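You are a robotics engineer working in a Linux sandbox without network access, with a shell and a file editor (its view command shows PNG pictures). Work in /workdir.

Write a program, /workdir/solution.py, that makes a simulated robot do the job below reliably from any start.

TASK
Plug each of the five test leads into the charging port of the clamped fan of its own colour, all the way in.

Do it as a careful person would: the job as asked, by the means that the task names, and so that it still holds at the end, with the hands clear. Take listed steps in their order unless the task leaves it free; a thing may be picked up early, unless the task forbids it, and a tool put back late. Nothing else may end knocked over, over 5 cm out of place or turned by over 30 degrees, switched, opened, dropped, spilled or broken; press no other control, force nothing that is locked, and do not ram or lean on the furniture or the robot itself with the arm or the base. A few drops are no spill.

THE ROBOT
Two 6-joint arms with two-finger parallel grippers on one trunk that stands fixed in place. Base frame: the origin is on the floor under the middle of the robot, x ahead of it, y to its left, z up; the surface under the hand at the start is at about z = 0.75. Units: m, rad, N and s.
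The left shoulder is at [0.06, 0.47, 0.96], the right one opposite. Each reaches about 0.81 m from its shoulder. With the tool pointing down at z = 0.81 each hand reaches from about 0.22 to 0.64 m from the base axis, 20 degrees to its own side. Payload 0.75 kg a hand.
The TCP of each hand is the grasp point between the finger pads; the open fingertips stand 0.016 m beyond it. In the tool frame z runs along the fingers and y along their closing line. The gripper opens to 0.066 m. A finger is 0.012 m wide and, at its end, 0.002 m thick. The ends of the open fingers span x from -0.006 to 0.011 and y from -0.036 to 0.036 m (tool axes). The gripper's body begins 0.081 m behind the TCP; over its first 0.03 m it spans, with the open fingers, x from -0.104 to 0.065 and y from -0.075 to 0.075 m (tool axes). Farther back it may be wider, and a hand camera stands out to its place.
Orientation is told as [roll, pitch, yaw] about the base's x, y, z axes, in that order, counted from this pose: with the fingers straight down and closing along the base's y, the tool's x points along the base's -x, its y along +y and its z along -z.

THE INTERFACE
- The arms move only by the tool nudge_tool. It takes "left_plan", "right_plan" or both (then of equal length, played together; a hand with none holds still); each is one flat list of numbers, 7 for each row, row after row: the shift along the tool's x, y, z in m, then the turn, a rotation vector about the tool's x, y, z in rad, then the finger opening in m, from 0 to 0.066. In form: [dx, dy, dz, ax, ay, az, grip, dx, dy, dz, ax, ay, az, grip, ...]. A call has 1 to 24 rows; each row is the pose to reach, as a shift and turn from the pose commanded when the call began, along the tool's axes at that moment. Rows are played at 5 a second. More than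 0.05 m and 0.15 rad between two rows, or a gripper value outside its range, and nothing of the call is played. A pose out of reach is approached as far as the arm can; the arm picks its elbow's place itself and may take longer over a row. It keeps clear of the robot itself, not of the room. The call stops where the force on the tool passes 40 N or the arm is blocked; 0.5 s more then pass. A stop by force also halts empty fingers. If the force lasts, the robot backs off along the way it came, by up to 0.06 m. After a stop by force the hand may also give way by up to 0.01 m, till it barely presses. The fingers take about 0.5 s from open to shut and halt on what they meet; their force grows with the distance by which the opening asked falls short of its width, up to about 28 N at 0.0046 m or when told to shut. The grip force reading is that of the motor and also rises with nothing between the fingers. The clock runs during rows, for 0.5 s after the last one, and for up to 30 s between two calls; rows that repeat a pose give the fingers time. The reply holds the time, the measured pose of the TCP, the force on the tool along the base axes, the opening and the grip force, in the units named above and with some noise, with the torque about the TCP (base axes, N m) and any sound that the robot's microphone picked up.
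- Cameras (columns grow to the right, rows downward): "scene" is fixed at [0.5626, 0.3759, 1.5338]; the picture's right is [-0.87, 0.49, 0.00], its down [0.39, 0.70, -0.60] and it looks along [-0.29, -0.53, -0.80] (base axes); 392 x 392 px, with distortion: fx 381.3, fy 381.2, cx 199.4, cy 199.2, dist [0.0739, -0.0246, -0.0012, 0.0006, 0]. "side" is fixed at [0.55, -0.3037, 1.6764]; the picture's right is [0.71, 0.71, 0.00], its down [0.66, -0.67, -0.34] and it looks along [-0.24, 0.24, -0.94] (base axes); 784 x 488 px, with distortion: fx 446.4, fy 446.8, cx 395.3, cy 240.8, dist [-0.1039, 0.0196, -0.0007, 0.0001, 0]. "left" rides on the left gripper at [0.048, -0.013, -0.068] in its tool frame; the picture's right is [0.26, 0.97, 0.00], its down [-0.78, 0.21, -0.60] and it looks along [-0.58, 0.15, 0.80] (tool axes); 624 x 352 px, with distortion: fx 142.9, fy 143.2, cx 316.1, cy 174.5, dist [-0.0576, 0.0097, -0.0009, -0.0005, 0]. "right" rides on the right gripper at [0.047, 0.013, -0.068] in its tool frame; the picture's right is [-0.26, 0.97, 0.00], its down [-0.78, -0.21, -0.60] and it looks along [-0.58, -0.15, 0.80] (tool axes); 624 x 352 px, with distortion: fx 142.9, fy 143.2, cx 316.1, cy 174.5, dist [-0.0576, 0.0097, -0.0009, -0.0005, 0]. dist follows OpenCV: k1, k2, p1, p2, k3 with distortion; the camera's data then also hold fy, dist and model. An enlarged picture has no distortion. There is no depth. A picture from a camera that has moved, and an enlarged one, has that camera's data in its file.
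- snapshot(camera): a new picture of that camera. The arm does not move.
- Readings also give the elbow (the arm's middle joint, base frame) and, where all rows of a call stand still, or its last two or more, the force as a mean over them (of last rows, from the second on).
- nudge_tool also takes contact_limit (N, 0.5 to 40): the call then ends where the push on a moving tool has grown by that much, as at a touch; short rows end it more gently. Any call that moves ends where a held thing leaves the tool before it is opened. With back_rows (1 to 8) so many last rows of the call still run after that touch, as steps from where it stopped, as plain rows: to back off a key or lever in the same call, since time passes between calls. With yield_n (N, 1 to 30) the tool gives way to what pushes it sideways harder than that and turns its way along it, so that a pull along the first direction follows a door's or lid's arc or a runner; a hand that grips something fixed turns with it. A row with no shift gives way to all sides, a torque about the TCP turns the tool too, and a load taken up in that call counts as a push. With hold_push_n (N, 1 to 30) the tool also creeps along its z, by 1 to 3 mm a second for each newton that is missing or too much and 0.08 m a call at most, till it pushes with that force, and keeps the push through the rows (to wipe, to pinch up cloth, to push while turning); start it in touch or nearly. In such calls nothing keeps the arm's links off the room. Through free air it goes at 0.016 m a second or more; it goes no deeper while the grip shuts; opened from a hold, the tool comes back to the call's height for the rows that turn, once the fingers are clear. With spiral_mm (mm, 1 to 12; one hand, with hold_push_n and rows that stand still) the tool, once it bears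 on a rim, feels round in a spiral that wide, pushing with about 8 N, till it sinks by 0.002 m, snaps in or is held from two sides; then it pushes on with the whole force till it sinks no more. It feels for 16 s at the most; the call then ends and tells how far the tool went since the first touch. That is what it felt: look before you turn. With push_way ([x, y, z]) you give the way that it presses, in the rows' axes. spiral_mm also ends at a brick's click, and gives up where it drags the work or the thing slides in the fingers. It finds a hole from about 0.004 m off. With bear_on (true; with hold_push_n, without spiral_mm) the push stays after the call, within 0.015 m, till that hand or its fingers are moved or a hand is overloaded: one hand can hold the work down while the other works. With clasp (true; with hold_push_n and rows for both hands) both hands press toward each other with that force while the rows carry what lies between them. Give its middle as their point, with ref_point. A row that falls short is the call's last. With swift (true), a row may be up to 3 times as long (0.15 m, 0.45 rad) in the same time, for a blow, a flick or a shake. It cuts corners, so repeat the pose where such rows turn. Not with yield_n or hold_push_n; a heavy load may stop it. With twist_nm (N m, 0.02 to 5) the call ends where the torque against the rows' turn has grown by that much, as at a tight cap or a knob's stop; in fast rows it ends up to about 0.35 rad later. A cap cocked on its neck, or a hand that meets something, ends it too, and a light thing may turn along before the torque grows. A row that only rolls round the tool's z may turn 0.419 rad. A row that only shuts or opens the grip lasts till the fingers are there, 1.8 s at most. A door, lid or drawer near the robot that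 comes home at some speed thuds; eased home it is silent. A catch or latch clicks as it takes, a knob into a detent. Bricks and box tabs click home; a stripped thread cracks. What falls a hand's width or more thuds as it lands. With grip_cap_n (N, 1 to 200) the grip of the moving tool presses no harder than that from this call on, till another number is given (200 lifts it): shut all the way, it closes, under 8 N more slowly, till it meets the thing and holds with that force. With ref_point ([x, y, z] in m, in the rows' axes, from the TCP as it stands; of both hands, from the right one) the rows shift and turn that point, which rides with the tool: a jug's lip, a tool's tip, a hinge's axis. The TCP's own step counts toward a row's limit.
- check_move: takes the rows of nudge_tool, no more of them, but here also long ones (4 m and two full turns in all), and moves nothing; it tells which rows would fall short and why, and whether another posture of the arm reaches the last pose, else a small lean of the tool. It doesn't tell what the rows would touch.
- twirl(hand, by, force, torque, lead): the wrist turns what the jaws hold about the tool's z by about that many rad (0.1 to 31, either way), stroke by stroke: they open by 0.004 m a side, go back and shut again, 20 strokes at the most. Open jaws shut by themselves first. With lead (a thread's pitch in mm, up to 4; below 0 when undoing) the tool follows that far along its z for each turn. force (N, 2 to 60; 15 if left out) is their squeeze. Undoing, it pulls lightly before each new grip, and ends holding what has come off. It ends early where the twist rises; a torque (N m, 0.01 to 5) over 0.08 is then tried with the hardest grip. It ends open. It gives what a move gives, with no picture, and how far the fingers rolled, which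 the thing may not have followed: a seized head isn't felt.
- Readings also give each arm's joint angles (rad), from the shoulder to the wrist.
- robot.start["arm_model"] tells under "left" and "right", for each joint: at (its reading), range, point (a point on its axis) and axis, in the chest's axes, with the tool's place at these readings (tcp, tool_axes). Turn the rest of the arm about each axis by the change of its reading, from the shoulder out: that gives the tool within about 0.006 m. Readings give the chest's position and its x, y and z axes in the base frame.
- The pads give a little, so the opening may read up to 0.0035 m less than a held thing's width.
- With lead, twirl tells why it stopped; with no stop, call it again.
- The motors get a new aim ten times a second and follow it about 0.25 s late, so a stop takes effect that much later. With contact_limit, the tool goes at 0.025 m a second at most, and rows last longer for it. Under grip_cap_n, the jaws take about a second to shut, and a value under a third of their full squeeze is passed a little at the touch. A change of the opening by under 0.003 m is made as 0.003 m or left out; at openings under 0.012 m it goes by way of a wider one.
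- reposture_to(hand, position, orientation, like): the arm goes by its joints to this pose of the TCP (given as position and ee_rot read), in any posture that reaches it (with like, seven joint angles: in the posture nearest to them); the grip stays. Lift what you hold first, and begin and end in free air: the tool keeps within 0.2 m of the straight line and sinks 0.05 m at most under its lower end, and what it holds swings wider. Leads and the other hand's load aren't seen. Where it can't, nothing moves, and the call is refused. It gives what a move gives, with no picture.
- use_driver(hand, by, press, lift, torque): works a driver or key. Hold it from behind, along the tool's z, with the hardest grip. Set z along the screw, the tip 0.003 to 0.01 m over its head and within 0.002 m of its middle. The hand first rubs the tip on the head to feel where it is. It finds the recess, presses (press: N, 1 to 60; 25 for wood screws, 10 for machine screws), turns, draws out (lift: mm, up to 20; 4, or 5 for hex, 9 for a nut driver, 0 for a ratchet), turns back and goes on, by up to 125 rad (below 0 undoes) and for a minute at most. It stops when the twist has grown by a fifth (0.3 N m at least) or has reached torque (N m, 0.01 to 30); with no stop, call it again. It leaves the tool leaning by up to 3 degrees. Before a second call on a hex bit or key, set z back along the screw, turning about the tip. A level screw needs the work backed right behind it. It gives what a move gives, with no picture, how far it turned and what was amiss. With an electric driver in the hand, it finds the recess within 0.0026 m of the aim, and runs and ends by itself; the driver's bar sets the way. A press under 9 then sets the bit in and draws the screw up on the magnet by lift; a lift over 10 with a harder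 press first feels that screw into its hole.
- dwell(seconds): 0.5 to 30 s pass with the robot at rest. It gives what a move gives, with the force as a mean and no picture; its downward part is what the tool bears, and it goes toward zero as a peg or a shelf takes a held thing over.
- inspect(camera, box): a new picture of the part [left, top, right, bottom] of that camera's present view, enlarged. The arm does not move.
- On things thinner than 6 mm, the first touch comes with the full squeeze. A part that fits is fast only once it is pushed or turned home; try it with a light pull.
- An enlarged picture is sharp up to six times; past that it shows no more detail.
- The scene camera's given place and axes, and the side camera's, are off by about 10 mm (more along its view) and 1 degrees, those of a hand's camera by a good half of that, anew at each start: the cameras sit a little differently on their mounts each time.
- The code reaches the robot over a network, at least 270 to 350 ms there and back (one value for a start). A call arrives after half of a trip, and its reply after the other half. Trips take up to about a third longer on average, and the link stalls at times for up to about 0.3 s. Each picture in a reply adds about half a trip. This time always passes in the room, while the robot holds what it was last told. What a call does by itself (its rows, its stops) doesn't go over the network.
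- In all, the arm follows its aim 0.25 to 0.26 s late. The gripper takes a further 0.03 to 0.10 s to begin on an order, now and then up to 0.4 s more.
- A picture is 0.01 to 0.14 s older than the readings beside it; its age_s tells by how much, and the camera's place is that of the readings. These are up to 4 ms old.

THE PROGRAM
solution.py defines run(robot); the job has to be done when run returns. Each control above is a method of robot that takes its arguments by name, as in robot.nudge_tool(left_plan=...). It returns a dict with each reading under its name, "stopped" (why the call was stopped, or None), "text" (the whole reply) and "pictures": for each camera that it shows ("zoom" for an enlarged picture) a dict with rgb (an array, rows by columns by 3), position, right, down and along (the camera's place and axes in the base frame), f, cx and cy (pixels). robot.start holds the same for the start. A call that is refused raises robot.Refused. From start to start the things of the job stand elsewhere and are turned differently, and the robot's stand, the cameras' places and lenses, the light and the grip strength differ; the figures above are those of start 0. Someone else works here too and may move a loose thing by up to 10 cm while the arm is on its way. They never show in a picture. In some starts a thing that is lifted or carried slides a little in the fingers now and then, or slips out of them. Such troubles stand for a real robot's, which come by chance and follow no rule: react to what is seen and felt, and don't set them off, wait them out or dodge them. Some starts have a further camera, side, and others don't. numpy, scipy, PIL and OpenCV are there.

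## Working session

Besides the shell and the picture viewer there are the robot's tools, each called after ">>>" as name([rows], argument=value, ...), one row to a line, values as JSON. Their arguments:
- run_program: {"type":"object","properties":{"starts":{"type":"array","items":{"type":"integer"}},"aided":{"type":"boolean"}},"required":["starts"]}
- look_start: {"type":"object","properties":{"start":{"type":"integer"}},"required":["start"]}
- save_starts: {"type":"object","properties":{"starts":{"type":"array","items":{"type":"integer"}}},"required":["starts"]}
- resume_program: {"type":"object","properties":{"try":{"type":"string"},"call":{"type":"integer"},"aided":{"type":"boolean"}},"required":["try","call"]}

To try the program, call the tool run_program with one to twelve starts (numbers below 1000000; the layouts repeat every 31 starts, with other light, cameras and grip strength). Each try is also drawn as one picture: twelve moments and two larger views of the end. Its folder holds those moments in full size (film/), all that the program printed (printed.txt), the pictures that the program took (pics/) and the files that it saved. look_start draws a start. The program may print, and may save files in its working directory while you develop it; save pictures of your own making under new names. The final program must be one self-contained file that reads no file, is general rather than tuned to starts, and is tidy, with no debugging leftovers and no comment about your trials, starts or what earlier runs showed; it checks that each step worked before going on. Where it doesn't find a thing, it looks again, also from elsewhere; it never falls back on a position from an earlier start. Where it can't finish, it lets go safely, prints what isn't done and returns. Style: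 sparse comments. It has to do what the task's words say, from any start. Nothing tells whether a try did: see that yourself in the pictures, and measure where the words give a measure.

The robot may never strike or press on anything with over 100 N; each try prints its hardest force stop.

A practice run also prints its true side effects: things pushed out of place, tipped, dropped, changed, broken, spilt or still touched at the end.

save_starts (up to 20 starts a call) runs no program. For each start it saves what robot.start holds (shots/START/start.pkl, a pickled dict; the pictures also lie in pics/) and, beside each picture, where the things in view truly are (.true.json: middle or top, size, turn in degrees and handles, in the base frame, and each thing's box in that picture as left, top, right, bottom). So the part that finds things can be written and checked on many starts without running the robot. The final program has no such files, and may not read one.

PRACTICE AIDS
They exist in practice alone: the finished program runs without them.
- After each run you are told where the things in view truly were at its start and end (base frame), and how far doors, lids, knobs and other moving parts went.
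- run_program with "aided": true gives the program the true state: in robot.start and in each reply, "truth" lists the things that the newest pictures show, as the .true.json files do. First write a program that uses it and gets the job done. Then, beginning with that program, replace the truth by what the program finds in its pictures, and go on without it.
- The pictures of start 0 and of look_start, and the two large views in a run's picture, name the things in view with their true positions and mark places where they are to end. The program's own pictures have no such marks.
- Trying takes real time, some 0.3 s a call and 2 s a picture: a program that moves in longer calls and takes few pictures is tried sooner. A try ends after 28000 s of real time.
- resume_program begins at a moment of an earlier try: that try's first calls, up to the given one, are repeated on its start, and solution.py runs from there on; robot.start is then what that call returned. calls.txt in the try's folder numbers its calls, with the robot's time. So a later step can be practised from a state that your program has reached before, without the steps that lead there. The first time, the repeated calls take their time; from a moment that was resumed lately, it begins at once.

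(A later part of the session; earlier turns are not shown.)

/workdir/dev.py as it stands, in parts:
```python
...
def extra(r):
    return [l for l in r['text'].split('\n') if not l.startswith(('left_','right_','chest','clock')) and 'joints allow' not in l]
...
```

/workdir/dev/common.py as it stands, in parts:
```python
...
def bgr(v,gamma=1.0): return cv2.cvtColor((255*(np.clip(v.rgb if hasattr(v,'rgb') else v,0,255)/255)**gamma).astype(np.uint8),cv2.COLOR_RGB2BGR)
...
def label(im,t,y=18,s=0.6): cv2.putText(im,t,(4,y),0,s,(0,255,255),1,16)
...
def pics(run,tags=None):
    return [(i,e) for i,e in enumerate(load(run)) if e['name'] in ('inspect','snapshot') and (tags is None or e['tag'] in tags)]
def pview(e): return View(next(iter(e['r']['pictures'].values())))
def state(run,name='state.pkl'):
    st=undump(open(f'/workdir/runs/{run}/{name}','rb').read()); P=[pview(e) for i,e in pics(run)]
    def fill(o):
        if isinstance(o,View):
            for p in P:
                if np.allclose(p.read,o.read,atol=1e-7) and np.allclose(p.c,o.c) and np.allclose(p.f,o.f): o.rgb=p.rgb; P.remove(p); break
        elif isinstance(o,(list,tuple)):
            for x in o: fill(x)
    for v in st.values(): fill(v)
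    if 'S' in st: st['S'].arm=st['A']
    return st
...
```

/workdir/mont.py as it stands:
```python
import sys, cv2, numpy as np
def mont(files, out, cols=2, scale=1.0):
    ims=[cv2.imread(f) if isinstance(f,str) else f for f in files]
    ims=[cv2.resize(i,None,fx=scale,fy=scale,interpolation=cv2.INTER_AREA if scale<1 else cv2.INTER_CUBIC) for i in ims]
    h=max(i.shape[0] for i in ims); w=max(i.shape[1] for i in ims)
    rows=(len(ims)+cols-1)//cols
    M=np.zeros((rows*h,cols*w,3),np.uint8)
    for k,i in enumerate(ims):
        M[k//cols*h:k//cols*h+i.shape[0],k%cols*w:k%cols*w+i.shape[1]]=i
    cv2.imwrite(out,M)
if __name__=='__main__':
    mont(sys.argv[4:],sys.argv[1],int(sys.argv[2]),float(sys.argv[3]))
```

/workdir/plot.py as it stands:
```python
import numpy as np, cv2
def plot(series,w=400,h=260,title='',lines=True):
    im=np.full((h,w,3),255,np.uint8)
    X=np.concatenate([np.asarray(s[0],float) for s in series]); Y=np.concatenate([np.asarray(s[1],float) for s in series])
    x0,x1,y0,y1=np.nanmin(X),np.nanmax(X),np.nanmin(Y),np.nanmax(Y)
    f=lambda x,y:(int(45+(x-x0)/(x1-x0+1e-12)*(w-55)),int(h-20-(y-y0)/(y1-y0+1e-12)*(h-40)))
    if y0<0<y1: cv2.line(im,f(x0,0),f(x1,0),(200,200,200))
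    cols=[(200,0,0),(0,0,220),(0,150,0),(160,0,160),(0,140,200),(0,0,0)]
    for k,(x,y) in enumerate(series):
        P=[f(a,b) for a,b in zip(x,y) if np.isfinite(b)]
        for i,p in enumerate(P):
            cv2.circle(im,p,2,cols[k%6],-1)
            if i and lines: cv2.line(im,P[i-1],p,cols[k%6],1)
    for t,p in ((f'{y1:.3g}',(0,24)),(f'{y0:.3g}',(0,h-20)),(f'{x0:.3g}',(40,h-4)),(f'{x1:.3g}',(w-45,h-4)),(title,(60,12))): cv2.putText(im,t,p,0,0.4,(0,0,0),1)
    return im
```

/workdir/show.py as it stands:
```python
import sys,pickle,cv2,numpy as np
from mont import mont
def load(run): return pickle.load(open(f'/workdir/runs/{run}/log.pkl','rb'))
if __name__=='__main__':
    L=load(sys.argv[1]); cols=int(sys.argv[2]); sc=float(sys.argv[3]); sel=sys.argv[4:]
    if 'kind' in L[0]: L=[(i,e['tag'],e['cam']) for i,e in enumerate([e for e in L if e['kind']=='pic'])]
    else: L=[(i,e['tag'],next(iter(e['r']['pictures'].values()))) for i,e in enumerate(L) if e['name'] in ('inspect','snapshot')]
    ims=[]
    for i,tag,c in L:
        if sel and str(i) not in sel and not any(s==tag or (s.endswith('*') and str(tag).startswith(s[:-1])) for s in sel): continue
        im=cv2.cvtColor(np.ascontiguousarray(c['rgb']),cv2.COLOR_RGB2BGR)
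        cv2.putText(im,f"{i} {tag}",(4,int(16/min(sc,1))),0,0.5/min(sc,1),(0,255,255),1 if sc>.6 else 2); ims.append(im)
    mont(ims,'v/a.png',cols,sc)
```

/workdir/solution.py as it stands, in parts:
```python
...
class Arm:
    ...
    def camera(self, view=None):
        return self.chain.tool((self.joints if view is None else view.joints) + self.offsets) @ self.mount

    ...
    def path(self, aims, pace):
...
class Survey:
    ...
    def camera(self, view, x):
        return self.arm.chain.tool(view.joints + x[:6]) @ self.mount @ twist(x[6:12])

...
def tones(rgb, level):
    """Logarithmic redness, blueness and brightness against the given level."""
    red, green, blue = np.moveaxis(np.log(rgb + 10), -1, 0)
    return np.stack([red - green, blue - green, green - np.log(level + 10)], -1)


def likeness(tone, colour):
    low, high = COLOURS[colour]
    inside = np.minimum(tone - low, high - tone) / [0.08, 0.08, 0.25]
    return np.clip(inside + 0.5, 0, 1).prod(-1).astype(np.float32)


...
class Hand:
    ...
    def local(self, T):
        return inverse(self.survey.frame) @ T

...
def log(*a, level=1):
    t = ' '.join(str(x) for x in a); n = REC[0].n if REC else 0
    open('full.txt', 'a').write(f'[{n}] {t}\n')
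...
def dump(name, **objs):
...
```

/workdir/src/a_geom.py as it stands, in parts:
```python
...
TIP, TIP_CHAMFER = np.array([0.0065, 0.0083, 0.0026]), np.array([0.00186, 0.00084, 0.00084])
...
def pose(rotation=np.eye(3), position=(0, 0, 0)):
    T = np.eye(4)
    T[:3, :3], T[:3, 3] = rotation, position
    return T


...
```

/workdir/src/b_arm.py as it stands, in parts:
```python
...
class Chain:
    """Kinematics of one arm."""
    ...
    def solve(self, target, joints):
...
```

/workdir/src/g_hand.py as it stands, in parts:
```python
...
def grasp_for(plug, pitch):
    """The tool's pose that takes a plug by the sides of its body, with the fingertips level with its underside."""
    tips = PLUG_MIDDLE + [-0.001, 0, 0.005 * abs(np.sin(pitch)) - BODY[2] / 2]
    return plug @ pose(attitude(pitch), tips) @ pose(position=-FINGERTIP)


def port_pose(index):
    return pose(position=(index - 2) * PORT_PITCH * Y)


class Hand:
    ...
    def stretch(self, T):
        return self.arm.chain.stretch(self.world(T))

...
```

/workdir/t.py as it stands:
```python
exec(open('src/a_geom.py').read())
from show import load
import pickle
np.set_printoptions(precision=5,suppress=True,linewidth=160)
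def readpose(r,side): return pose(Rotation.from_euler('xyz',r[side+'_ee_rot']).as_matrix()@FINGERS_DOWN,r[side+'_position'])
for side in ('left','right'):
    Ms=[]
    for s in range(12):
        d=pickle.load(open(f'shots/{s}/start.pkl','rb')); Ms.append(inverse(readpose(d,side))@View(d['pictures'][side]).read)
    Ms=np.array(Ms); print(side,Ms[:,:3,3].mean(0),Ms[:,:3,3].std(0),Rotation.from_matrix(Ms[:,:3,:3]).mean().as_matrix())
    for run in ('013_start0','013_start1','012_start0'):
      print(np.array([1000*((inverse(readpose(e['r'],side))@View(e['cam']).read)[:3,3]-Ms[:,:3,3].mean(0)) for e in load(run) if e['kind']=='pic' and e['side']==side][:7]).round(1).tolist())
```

```bash
cd /workdir; for s in 1 2 3; do echo == $s; grep -v 'seen' runs/019_start$s/full.txt | cut -c1-170 | grep -v '\] drop\|T0'; done; python3 - <<'E'
import cv2,glob
ims=[]
for s in (1,2,3):
    f=sorted(glob.glob(f'/workdir/runs/019_start{s}/film.png'))[0]; a=cv2.imread(f); ims.append(a[600:,0:640])
cv2.imwrite('/workdir/v/a.png',cv2.hconcat(ims)[:, 100:-100])
E
```

```text
== 1
[23] left ['blue', 'white', 'yellow', 'black', 'pink'] 8 8 [-0.3 -2.1 10.   2.9 22.8 -3. ] [344.6 -50.9 816.5  -1.7]
[48] right ['blue', 'white', 'yellow', 'black', 'pink'] 9 9 [  0.4   1.9  -0.1  -3.2  42.8 -16.1] [345.4 -51.1 816.5  -0.2]
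[50] anchors {'pink': np.int64(3), 'yellow': np.int64(0), 'blue': np.int64(1), 'white': np.int64(2), 'black': np.int64(4)} [1.52 1.52 1.52 1.09 0.79]
[55] lying [0.91, 0.4] [ 0.6  0.3 -0.4 -3.7  8.9  8.6]
[65] pick [ 0.7 -0.6  0.9 -3.3 -0.1 -4.6] 0.0118
[67] held 0.95 [  0.7  -0.    0.9   9.4 -18.5  -0.7]
[75]    ! travel stops so far: 1, the hardest at 53 N stopped in row 9 (right hand): the force on the tool passed its limit at 53 N (the readings are from after the stop)
[76] lying [0.92, 0.68] [ 4.4  4.9 -0.7 -2.9 -1.7 55. ]
[77]    ! pick stops so far: 2, the hardest at 55 N stopped in row 4 (right hand): the force on the tool passed its limit at 55 N (the readings are from after the stop); 
[79]    ! steer stops so far: 3, the hardest at 55 N stopped in row 4 (right hand): the force on the tool passed its limit at 40 N (the readings are from after the stop);
[79] ERR yellow Trouble('the hand was stopped on its way down')
[84] lying [0.36, 0.3] [-1.2  1.8 -0.6 10.9 17.4 92.8]
[84] ERR black Trouble('the plug is not where it was')
[89] lying [0.91, 0.59] [ -0.4   1.6  -0.2  -3.5  -5.9 101.4]
[98] pick [ 0.6  0.1  0.4 -4.7 -2.9 -0.1] 0.0113
[100] held 0.83 [ 0.4  0.3 -0.9  6.7 -3.2 17.1]
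[110] lying [0.91, 0.6] [   9.3    1.    -0.6   -5.5   -1.7 -100.1]
[122] pick [-0.4  0.3  0.4  1.3 -3.5 -1.7] 0.0113
[124] held 0.68 [-0.8 -0.1 -0.9 -3.1 15.4  0.2]
== 2
[23] left ['blue', 'white', 'yellow', 'black', 'pink'] 8 8 [-0.8  1.1 -0.4 10.7 -5.8 -2.2] [402.7  -2.8 816.6  -5.5]
[46] right ['blue', 'white', 'yellow', 'black', 'pink'] 6 6 [  1.5   6.6  -1.9 -24.1  16.3 -30. ] [404.3  -3.1 816.5 -12.7]
[48] anchors {'pink': np.int64(3), 'yellow': np.int64(0), 'blue': np.int64(1), 'white': np.int64(2), 'black': np.int64(4)} [1.24 1.29 1.29 1.06 0.65]
[53] lying [0.93, 0.62] [  1.4   2.3  -0.3  -4.  -12.8 106.3]
[63] pick [-0.  -0.7  0.2 -7.2 -0.4  0.1] 0.0114
[65] held 0.94 [-0.3 -0.2 -0.9  1.1 -3.3 -0.6]
[74] lying [0.93, 0.62] [ 0.2  1.2 -1.  -3.1 -8.  89.4]
[84] pick [ 0.3 -0.9  1.  -8.  -3.5 -5.5] 0.0114
[86] held 0.93 [ -0.1   0.2   0.7   9.6 -42.5  21. ]
[96] lying [0.89, 0.41] [ -1.1  -1.6  -1.2   2.  -18.1 -37.2]
[107] pick [ 0.6 -0.   1.9 -3.5 -7.3  5.4] 0.0114
[109] held 0.87 [ -0.   -0.1  -0.6  -5.8 -17.6  -6.1]
[119] lying [0.97, 0.46] [-2.8  0.6 -0.2 -3.9 -0.5  0.6]
[130] pick [ 1.3  1.5  0.7  3.5 -5.8 -6.9] 0.0114
[132] held 0.89 [-0.3  0.1 -0.8 -0.9  3.5  9.2]
[142] lying [0.94, 0.64] [  1.8   1.4  -0.9  -5.3 -16.4 -57.4]
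[152] pick [ 0.  -0.5  0.5  2.4  0.5 -4. ] 0.0114
[154] held 0.78 [ -0.7   0.2  -0.4  -2.3 -16.5  10.5]
== 3
[23] left ['blue', 'white', 'yellow', 'black', 'pink'] 8 8 [  1.5   2.4   2.5 -12.9   5.4  16.2] [451.6 -49.1 816.5   2.8]
[47] right ['blue', 'white', 'yellow', 'black', 'pink'] 8 8 [  4.    7.   -1.5 -60.2  -1.4  18.5] [459.3 -58.8 816.5 -19.2]
[49] anchors {'pink': np.int64(3), 'yellow': np.int64(0), 'blue': np.int64(1), 'white': np.int64(2), 'black': np.int64(4)} [1.33 1.38 1.37 1.14 0.6 ]
[54] lying [0.91, 0.25] [ 2.7  1.2 -0.1 -2.6 -5.8 97.9]
[66] pick [  2.4   3.1   0.2  13.2 -12.3   1.8] 0.0116
[68] held 0.82 [ -0.5  -0.3   0.    3.9 -25.7 -16.1]
[77] lying [0.97, 0.65] [   6.8   -3.3   -0.8   -0.8   -1.5 -146.6]
[88] pick [-0.5  0.7  0.3  0.3 -5.4  1.9] 0.0112
[90] held 0.86 [ 0.3 -0.1 -1.3 -3.8 10.9  2.4]
[100] lying [0.9, 0.73] [  1.    0.2  -1.4   2.7 -15.8  -3.3]
[111] pick [ 0.5 -0.7  1.1 -7.8 -8.1 -0.6] 0.0116
[113] held 0.72 [-1.3  0.6 -1.5  5.9 58.1 24.8]
[123] lying [0.98, 0.66] [-0.4  1.2  0.4 -3.9 -6.4 43.7]
[132] pick [-0.6 -1.4  0.4 -8.7  3.3 -6.7] 0.0112
[134] held 0.9 [ 0.1  0.1 -0.3  1.4  3.9  6.2]
[144] lying [0.3, 0.24] [  -3.1   -2.5    0.1    4.2    0.6 -232. ]
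[144] ERR pink Trouble('the plug is not where it was')
```

```bash
cd /workdir && python3 - <<'E'
from dev.common import *
ims=[]
for run,ids in (('019_start1',(76,84,82)),('019_start3',(144,142,54))):
    P=dict(pics(run))
    for i in ids:
        if i not in P: i=max(k for k in P if k<=i)
        im=bgr(pview(P[i])); label(im,f"{run} {i} {P[i]['tag']}"); ims.append(im)
mont(ims,'v/a.png',3,0.68)
E
```

```text
Traceback (most recent call last):
  File "<stdin>", line 1, in <module>
ModuleNotFoundError: No module named 'dev.common'; 'dev' is not a package
```

View /workdir/v/a.png

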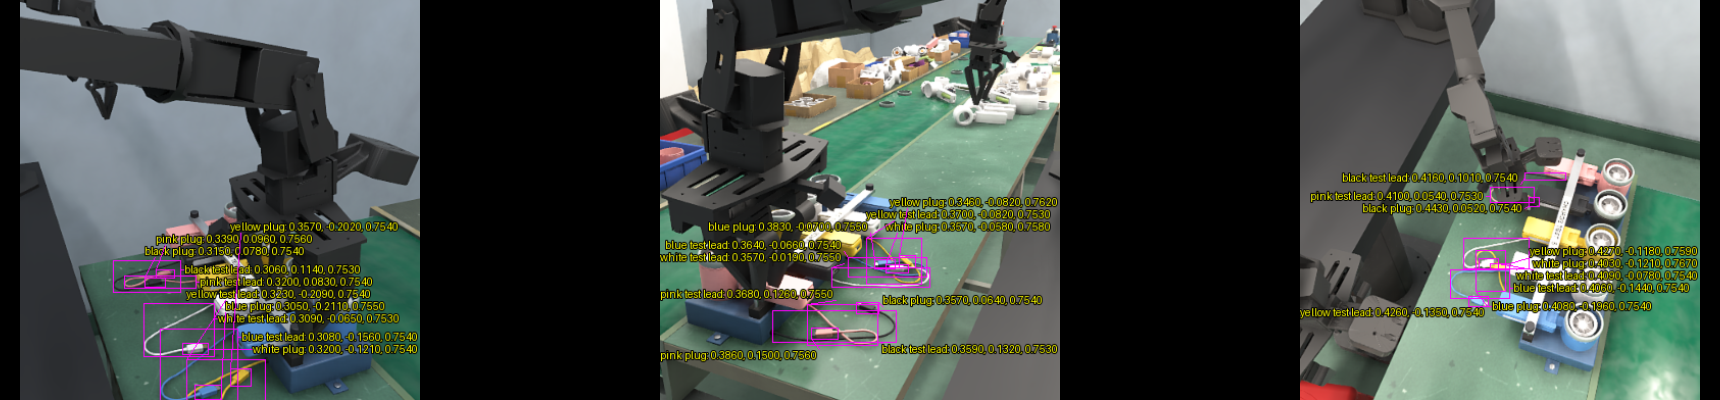

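```bash
cd /workdir && mkdir -p old && mv an?.py dev.py fing.py kin.py lib0.py plot.py portfit.py t.py old/ && python3 - <<'E'
from dev.common import *
ims=[]
for run,ids in (('019_start1',(76,84,82)),('019_start3',(144,142,54))):
    P=dict(pics(run))
    for i in ids:
        if i not in P: i=max(k for k in P if k<=i)
        im=bgr(pview(P[i])); label(im,f"{run} {i} {P[i]['tag']}"); ims.append(im)
mont(ims,'v/a.png',3,0.68)
E
```

```text
(no output)
```

View /workdir/v/a.png

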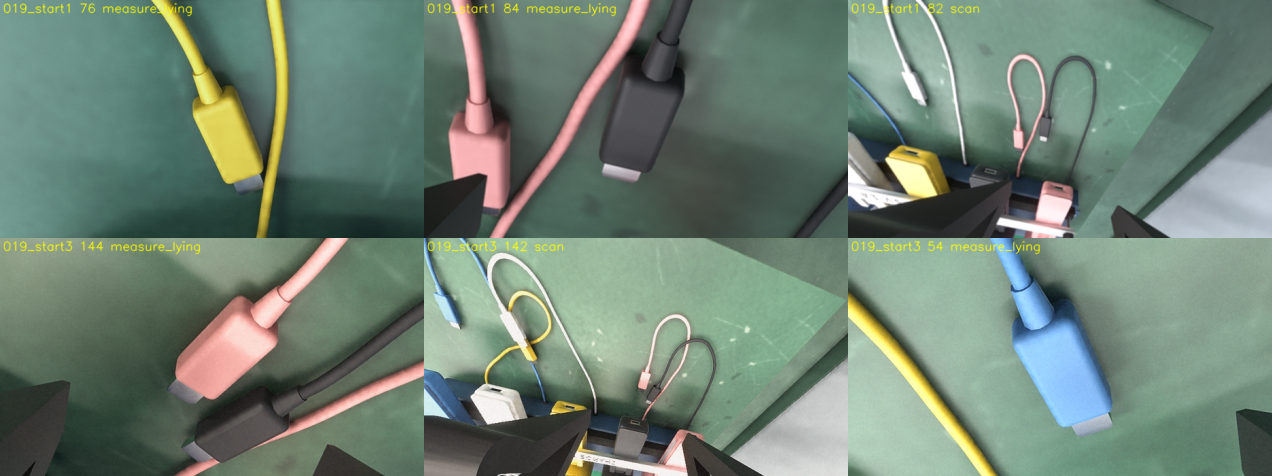

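```bash
cd /workdir && for s in 1 2 3; do grep 'drop' runs/019_start$s/full.txt | python3 -c "
import sys,re
for l in sys.stdin:
    c=l.split()[2][:3]
    print($s,[p.strip()[-75:] for p in l.split(';') if re.search(c+r' \[',p)])
"; done; python3 - <<'E'
from dev.common import *
ims=[]
for run in ('019_start1','019_start2','019_start3'):
    for i,e in pics(run,['scan'])[-2:]:
        im=bgr(pview(e)); label(im,f"{run} {i} {e['tag']}"); ims.append(im)
mont(ims,'v/a.png',3,0.68)
E
```

```text
1 ['blu [ -39.6 -160.1  -61.5] y-83.0 t85 [0.749, 0.761]']
1 ['whi [-24.6 -70.1 -62.5] y-101.0 t90 [0.75, 0.758]']
1 ['pin [ -5.6 146.9 -60.5] y-76.0 t83 [0.749, 0.762]']
2 ['blu [ -31.7 -125.2  -60.6] y-75.0 t86 [0.75, 0.762]']
2 ['yel [-55.7 -79.2 -54.6] y-106.0 t101 [0.751, 0.773]']
2 ['[114] drop black bla [-45.7  66.8 -62.6] y-98.0 t90 [0.75, 0.758]']
2 ['whi [-45.7 -55.2 -58.6] y-68.0 t85 [0.752, 0.764]']
2 ['pin [-16.7 152.8 -60.6] y-66.0 t84 [0.749, 0.762]']
3 ['blu [ -39.6 -152.9  -62.5] y-88.0 t90 [0.75, 0.759]']
3 ['yel [-23.6 -66.9 -57.5] y-77.0 t78 [0.749, 0.769]']
3 ['[118] drop black bla [ -8.6 101.1 -62.5] y-100.0 t90 [0.75, 0.758]']
3 ['whi [-48.6 -71.9 -49.5] y-62.0 t102 [0.758, 0.777]']
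```

View /workdir/v/a.png

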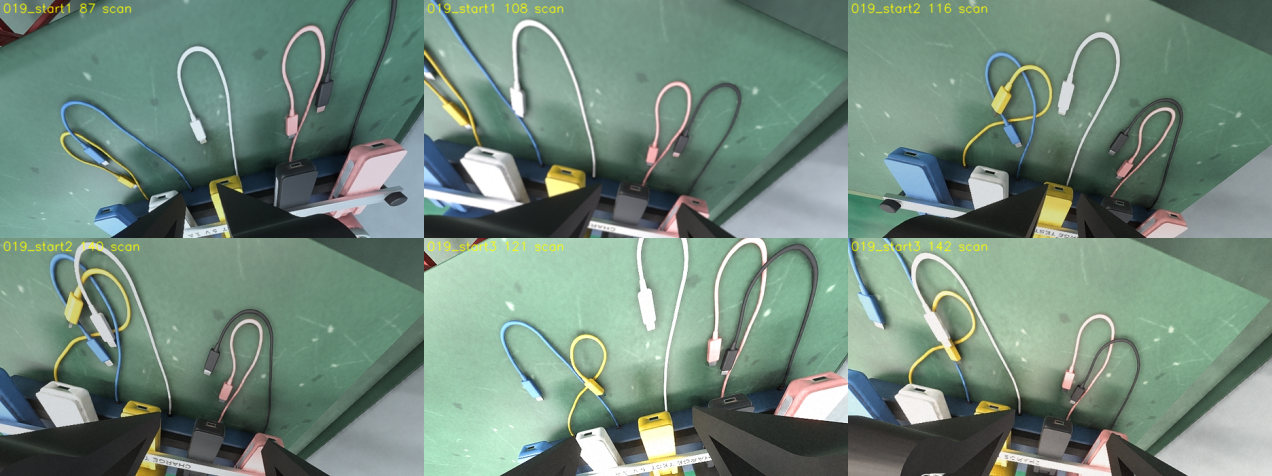

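```bash
cd /workdir && python3 - <<'E'
from dev.common import *
for run,ids in (('019_start1',(73,75,77,78,79)),('018_start0',(234,))):
    L=load(run)
    for i in ids:
        r=L[i]['r']; print(run,i,L[i]['tag'],r['right_position'],r['right_ee_rot'],r['right_wrist_force'],r['right_wrist_torque'],r['right_width'],r['right_joint angles'],r['right_elbow'],r['left_position'],r['left_elbow']); print('   ',[l[:400] for l in extra(r)])
E
grep seen runs/019_start1/full.txt | tail -22 | head -12; python3 - <<'E'
import cv2,glob
fs=sorted(glob.glob('/workdir/runs/019_start1/film/*.png')); print([f.split('/')[-1] for f in fs])
E
sed -n 74,82p runs/019_start1/calls.txt | cut -c1-120
```

```text
019_start1 73 travel [0.2876, -0.2163, 0.9078] [0.044, -0.265, -0.017] [-2.6, -4.3, -1.0] [-0.09, 0.05, -0.03] 0.0204 [0.953, -0.035, 0.0, 2.175, -0.262, 0.833, 1.124] [0.0879, -0.4299, 1.2619] [0.3155, 0.3891, 1.0033] [0.011, 0.4861, 1.2611]
    []
019_start1 75 travel [0.34, -0.1982, 0.8516] [0.042, -0.399, 0.36] [-1.2, -1.2, 5.6] [-0.24, 0.0, -0.08] 0.0504 [0.845, 0.152, 0.0, 2.203, -0.349, 0.435, 0.766] [0.1288, -0.3919, 1.2471] [0.3155, 0.3891, 1.0033] [0.011, 0.4861, 1.2611]
    ['stops so far: 1, the hardest at 53 N', 'stopped in row 9 (right hand): the force on the tool passed its limit at 53 N (the readings are from after the stop); the commanded pose is now the measured one']
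019_start1 77 pick [0.3421, -0.1969, 0.8509] [0.045, -0.414, 0.368] [-1.3, -1.0, 5.1] [-0.12, 0.03, -0.07] 0.0226 [0.843, 0.155, 0.0, 2.206, -0.365, 0.414, 0.773] [0.1302, -0.3912, 1.247] [0.3155, 0.3892, 1.0033] [0.011, 0.4861, 1.2611]
    ['stops so far: 2, the hardest at 55 N', 'stopped in row 4 (right hand): the force on the tool passed its limit at 55 N (the readings are from after the stop); the commanded pose is now the measured one']
019_start1 78 steer [0.3425, -0.1971, 0.8509] [0.046, -0.406, 0.387] [-14.5, -10.8, 14.5] [-0.21, 0.02, -0.2] 0.0228 [0.834, 0.157, 0.0, 2.204, -0.328, 0.414, 0.714] [0.1309, -0.392, 1.2469] [0.3155, 0.3891, 1.0033] [0.011, 0.4861, 1.2611]
    ['stops so far: 2, the hardest at 55 N']
019_start1 79 steer [0.3424, -0.1971, 0.851] [0.042, -0.4, 0.395] [-0.6, -0.2, 4.2] [-0.05, 0.07, -0.05] 0.0226 [0.834, 0.157, 0.0, 2.197, -0.318, 0.422, 0.696] [0.1309, -0.392, 1.2469] [0.3155, 0.3891, 1.0034] [0.011, 0.4861, 1.2611]
    ['stops so far: 3, the hardest at 55 N', 'stopped in row 4 (right hand): the force on the tool passed its limit at 40 N (the readings are from after the stop); the commanded pose is now the measured one']
018_start0 234 travel [0.404, 0.0039, 0.8527] [0.044, -0.611, 0.366] [-2.1, -3.0, 3.8] [-0.18, -0.1, -0.08] 0.0502 [1.056, 0.642, 0.0, 1.445, -0.602, 0.621, 1.094] [0.172, -0.2721, 1.1649] [0.3129, 0.3968, 0.9991] [0.011, 0.487, 1.261]
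    ['stops so far: 1, the hardest at 51 N', 'stopped in row 10 (right hand): the force on the tool passed its limit at 51 N (the readings are from after the stop); the commanded pose is now the measured one']
[50]   seen black 0.8 [-36.  126.  -62.2] 0.39
[50]   seen pink 0.85 [ -7.5  99.  -62.2] 0.0
[53]   seen blue 1.0 [ -73.5 -108.   -62.2] 0.0
[53]   seen white 0.99 [-39.  -18.  -62.2] 0.0
[53]   seen yellow 0.99 [ -18.  -145.5  -62.2] -0.2
[53]   seen black 0.8 [-40.5 124.5 -62.2] 0.0
[53]   seen pink 0.85 [ -7.5  99.  -62.2] 0.0
[74]   seen blue 1.0 [ -48.  -162.   -62.2] 0.0
[74]   seen white 0.99 [-40.5 -18.  -62.2] 0.2
[74]   seen yellow 0.81 [   0.  -156.   -62.2] 0.39
[82]   seen white 1.0 [-37.5 -19.5 -62.2] 0.2
[82]   seen black 0.92 [-36.  127.5 -62.2] 0.0
['00_0s.png', '01_18s.png', '02_39s.png', '03_57s.png', '04_74s.png', '05_89s.png', '06_106s.png', '07_125s.png', '08_150s.png', '09_177s.png', '10_202s.png', '11_222s.png']
74 120.9 s inspect
75 125.2 s nudge_tool
76 125.6 s inspect
77 127.7 s nudge_tool
78 129.5 s nudge_tool
79 131.3 s nudge_tool
80 134.1 s nudge_tool
81 137.3 s nudge_tool
82 137.8 s inspect
```

```bash
cd /workdir && python3 - <<'E'
from dev.common import *
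L=load('019_start1'); st=L[0]['r']
print({s:np.array(st['arm_model'][s]['range']).round(2).tolist() for s in('left','right')})
ch={s:Chain(st,s) for s in('left','right')}
q0={'right':np.array([0.845,0.152,2.203,-0.349,0.435,0.766]),'left':np.array([-0.845,0.152,2.203,0.349,0.435,-0.766])}
for gx in (.403,.503):
  for gy in (-.08,.07):
    F=pose(position=(gx-.05,gy-.02,.8165))
    for name,T in [('port%d'%i,port_pose(i)@pose(position=TIP[0]*X)) for i in (0,2,4)]+[('yel-aside',pose(position=(-.032,-.23,-.062))),('pink',pose(position=(0.015,.02,-.062))),('white',pose(position=(0.015,-.06,-.062)))]:
        out=[]
        for s in ch:
            for p in (-.2,-.35,-.55,-.75):
                G=F@grasp_for(T,p); sx=ch[s].stretch(G)
                if sx<.99:
                    q=ch[s].solve(G,q0[s]); out.append(f"{s[0]}{p}: {sx:.2f} q5={q[4]:.2f}")
        print(gx,gy,name,' | '.join(out))
E
```

```text
{'left': [[-3.05, 3.05], [-1.82, 1.22], [0.0, 0.0], [0.03, 3.11], [-3.05, 3.05], [-1.83, 2.2], [-3.05, 3.05]], 'right': [[-3.05, 3.05], [-1.82, 1.22], [0.0, 0.0], [0.03, 3.11], [-3.05, 3.05], [-1.83, 2.2], [-3.05, 3.05]]}
0.403 -0.08 port0 r-0.2: 0.54 q5=0.62 | r-0.35: 0.50 q5=0.50 | r-0.55: 0.45 q5=0.47 | r-0.75: 0.41 q5=0.61
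0.403 -0.08 port2 l-0.55: 0.98 q5=1.32 | l-0.75: 0.97 q5=1.24 | r-0.2: 0.74 q5=0.87 | r-0.35: 0.71 q5=0.78 | r-0.55: 0.67 q5=0.74 | r-0.75: 0.65 q5=0.80
0.403 -0.08 port4 l-0.2: 0.79 q5=0.95 | l-0.35: 0.77 q5=0.87 | l-0.55: 0.74 q5=0.82 | l-0.75: 0.71 q5=0.86 | r-0.2: 0.97 q5=1.34 | r-0.35: 0.94 q5=1.22 | r-0.55: 0.92 q5=1.13 | r-0.75: 0.90 q5=1.10
0.403 -0.08 yel-aside r-0.2: 0.40 q5=0.27 | r-0.35: 0.36 q5=0.23 | r-0.55: 0.32 q5=0.44 | r-0.75: 0.29 q5=0.75
0.403 -0.08 pink l-0.35: 0.98 q5=1.23 | l-0.55: 0.95 q5=1.12 | l-0.75: 0.94 q5=1.09 | r-0.2: 0.76 q5=0.77 | r-0.35: 0.74 q5=0.69 | r-0.55: 0.71 q5=0.67 | r-0.75: 0.69 q5=0.76
0.403 -0.08 white r-0.2: 0.66 q5=0.60 | r-0.35: 0.62 q5=0.52 | r-0.55: 0.59 q5=0.53 | r-0.75: 0.57 q5=0.67
0.403 0.07 port0 l-0.75: 0.98 q5=1.30 | r-0.2: 0.72 q5=0.85 | r-0.35: 0.69 q5=0.76 | r-0.55: 0.66 q5=0.72 | r-0.75: 0.63 q5=0.78
0.403 0.07 port2 l-0.2: 0.81 q5=0.97 | l-0.35: 0.78 q5=0.89 | l-0.55: 0.75 q5=0.84 | l-0.75: 0.73 q5=0.87 | r-0.2: 0.95 q5=1.29 | r-0.35: 0.93 q5=1.18 | r-0.55: 0.91 q5=1.09 | r-0.75: 0.89 q5=1.07
0.403 0.07 port4 l-0.2: 0.59 q5=0.68 | l-0.35: 0.56 q5=0.58 | l-0.55: 0.52 q5=0.56 | l-0.75: 0.48 q5=0.66
0.403 0.07 yel-aside r-0.2: 0.58 q5=0.53 | r-0.35: 0.55 q5=0.48 | r-0.55: 0.53 q5=0.54 | r-0.75: 0.51 q5=0.71
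0.403 0.07 pink l-0.2: 0.78 q5=0.80 | l-0.35: 0.75 q5=0.72 | l-0.55: 0.72 q5=0.69 | l-0.75: 0.71 q5=-0.77 | r-0.2: 0.98 q5=1.30 | r-0.35: 0.96 q5=1.17 | r-0.55: 0.94 q5=1.07 | r-0.75: 0.93 q5=1.06
0.403 0.07 white l-0.2: 0.89 q5=1.02 | l-0.35: 0.87 q5=0.93 | l-0.55: 0.85 q5=0.88 | l-0.75: 0.83 q5=0.91 | r-0.2: 0.86 q5=0.96 | r-0.35: 0.84 q5=0.87 | r-0.55: 0.81 q5=0.83 | r-0.75: 0.80 q5=0.87
0.503 -0.08 port0 r-0.2: 0.67 q5=0.72 | r-0.35: 0.62 q5=0.55 | r-0.55: 0.57 q5=0.41 | r-0.75: 0.52 q5=0.47
0.503 -0.08 port2 r-0.2: 0.84 q5=0.98 | r-0.35: 0.80 q5=0.84 | r-0.55: 0.76 q5=0.72 | r-0.75: 0.72 q5=0.70
0.503 -0.08 port4 l-0.2: 0.89 q5=1.08 | l-0.35: 0.85 q5=0.94 | l-0.55: 0.81 q5=0.81 | l-0.75: 0.78 q5=0.78 | r-0.55: 0.98 q5=1.23 | r-0.75: 0.96 q5=1.09
0.503 -0.08 yel-aside r-0.2: 0.55 q5=0.40 | r-0.35: 0.50 q5=0.24 | r-0.55: 0.45 q5=0.30 | r-0.75: 0.41 q5=0.59
0.503 -0.08 pink r-0.2: 0.86 q5=0.92 | r-0.35: 0.83 q5=0.78 | r-0.55: 0.79 q5=0.67 | r-0.75: 0.76 q5=0.68
0.503 -0.08 white r-0.2: 0.77 q5=0.74 | r-0.35: 0.73 q5=0.59 | r-0.55: 0.69 q5=0.50 | r-0.75: 0.65 q5=0.57
0.503 0.07 port0 r-0.2: 0.82 q5=0.96 | r-0.35: 0.79 q5=0.82 | r-0.55: 0.75 q5=0.70 | r-0.75: 0.71 q5=0.69
0.503 0.07 port2 l-0.2: 0.90 q5=1.11 | l-0.35: 0.87 q5=0.97 | l-0.55: 0.83 q5=0.84 | l-0.75: 0.79 q5=0.80 | r-0.55: 0.97 q5=1.17 | r-0.75: 0.94 q5=1.05
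0.503 0.07 port4 l-0.2: 0.71 q5=0.79 | l-0.35: 0.67 q5=0.63 | l-0.55: 0.62 q5=0.50 | l-0.75: 0.58 q5=0.54
0.503 0.07 yel-aside r-0.2: 0.69 q5=0.63 | r-0.35: 0.65 q5=0.51 | r-0.55: 0.61 q5=0.47 | r-0.75: 0.58 q5=0.60
0.503 0.07 pink l-0.2: 0.88 q5=0.94 | l-0.35: 0.84 q5=0.80 | l-0.55: 0.80 q5=0.69 | l-0.75: 0.78 q5=0.69 | r-0.75: 0.98 q5=1.08
0.503 0.07 white l-0.2: 0.98 q5=1.25 | l-0.35: 0.95 q5=1.07 | l-0.55: 0.92 q5=0.91 | l-0.75: 0.89 q5=0.86 | r-0.2: 0.95 q5=1.15 | r-0.35: 0.92 q5=0.99 | r-0.55: 0.89 q5=0.85 | r-0.75: 0.86 q5=0.81
```

```bash
cd /workdir && cat > dev/replay.py <<'E'
"""Replays a run's own solution.py against its logged replies; stores picture contexts in runs/RUN/ctx.pkl."""
import sys,pickle,os
def replay(run):
    d=f'/workdir/runs/{run}'; L=pickle.load(open(d+'/log.pkl','rb')); ns={}
    exec(compile(open(d+'/solution.py').read(),'sol','exec'),ns)
    class End(BaseException): pass
    class Fake:
        Refused=type('Refused',(Exception,),{}); start=L[0]['r']; n=0
        def __getattr__(s,name):
            def call(**kw):
                s.n+=1
                if s.n>=len(L): raise End
                assert L[s.n]['name']==name,(s.n,name); return L[s.n]['r']
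            return call
    F=Fake(); C={}; ns['log']=lambda *a,**k:None
    look=ns['Arm'].look
    def hook(arm,*a,**k):
        v=look(arm,*a,**k); fr=sys._getframe(1); loc={}
        while fr and fr.f_code.co_filename=='sol':
            for key in ('self','plug','colour','index'):
                if key in fr.f_locals: loc.setdefault(key,fr.f_locals[key])
            fr=fr.f_back
        h=loc.pop('self')
        if getattr(h,'survey',None): C[F.n]=dict(camera=h.local(arm.camera(v)),mount=arm.mount,width=v.width,frame=h.survey.frame,held=h.held,side=arm.side,**loc)
        return v
    ns['Arm'].look=hook
    try: ns['main'](F)
    except End: pass
    pickle.dump(C,open(d+'/ctx.pkl','wb'))
for r in sys.argv[1:]: replay(r)
E
(python3 dev/replay.py 018_start0 019_start1 &  python3 dev/replay.py 019_start2 019_start3; wait) 2>&1 | tail -3
cat >> dev/common.py <<'E'
def shots(runs,tags):
    import os
    for run in runs:
        f=f'/workdir/runs/{run}/ctx.pkl'; C=pickle.load(open(f,'rb')) if os.path.exists(f) else {}
        for i,e in pics(run,tags):
            c=C.get(i) or e.get('ctx')
            if c is None: continue
            v=pview(e); v.width=c['width']; c=dict(c,run=run,i=i,view=v,truth=e['r'].get('truth'),tag=e['tag']); yield c
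E
python3 - <<'E'
from dev.common import *
ims=[]
for c in shots(['018_start0','019_start1','019_start2','019_start3'],['measure_lying']):
    v=c['view']; like=likeness(tones(v.rgb,np.median(v.rgb[...,1])),c['colour'])
    im=bgr(v); l=cv2.cvtColor((like*255).astype(np.uint8),cv2.COLOR_GRAY2BGR); label(l,f"{c['run'][-1]} {c['i']} {c['colour']}",40,1.4)
    ims.append(np.hstack([im[:,140:480],l[:,140:480]]))
mont(ims,'v/a.png',5,0.4)
E
```

```text
not done: []
```

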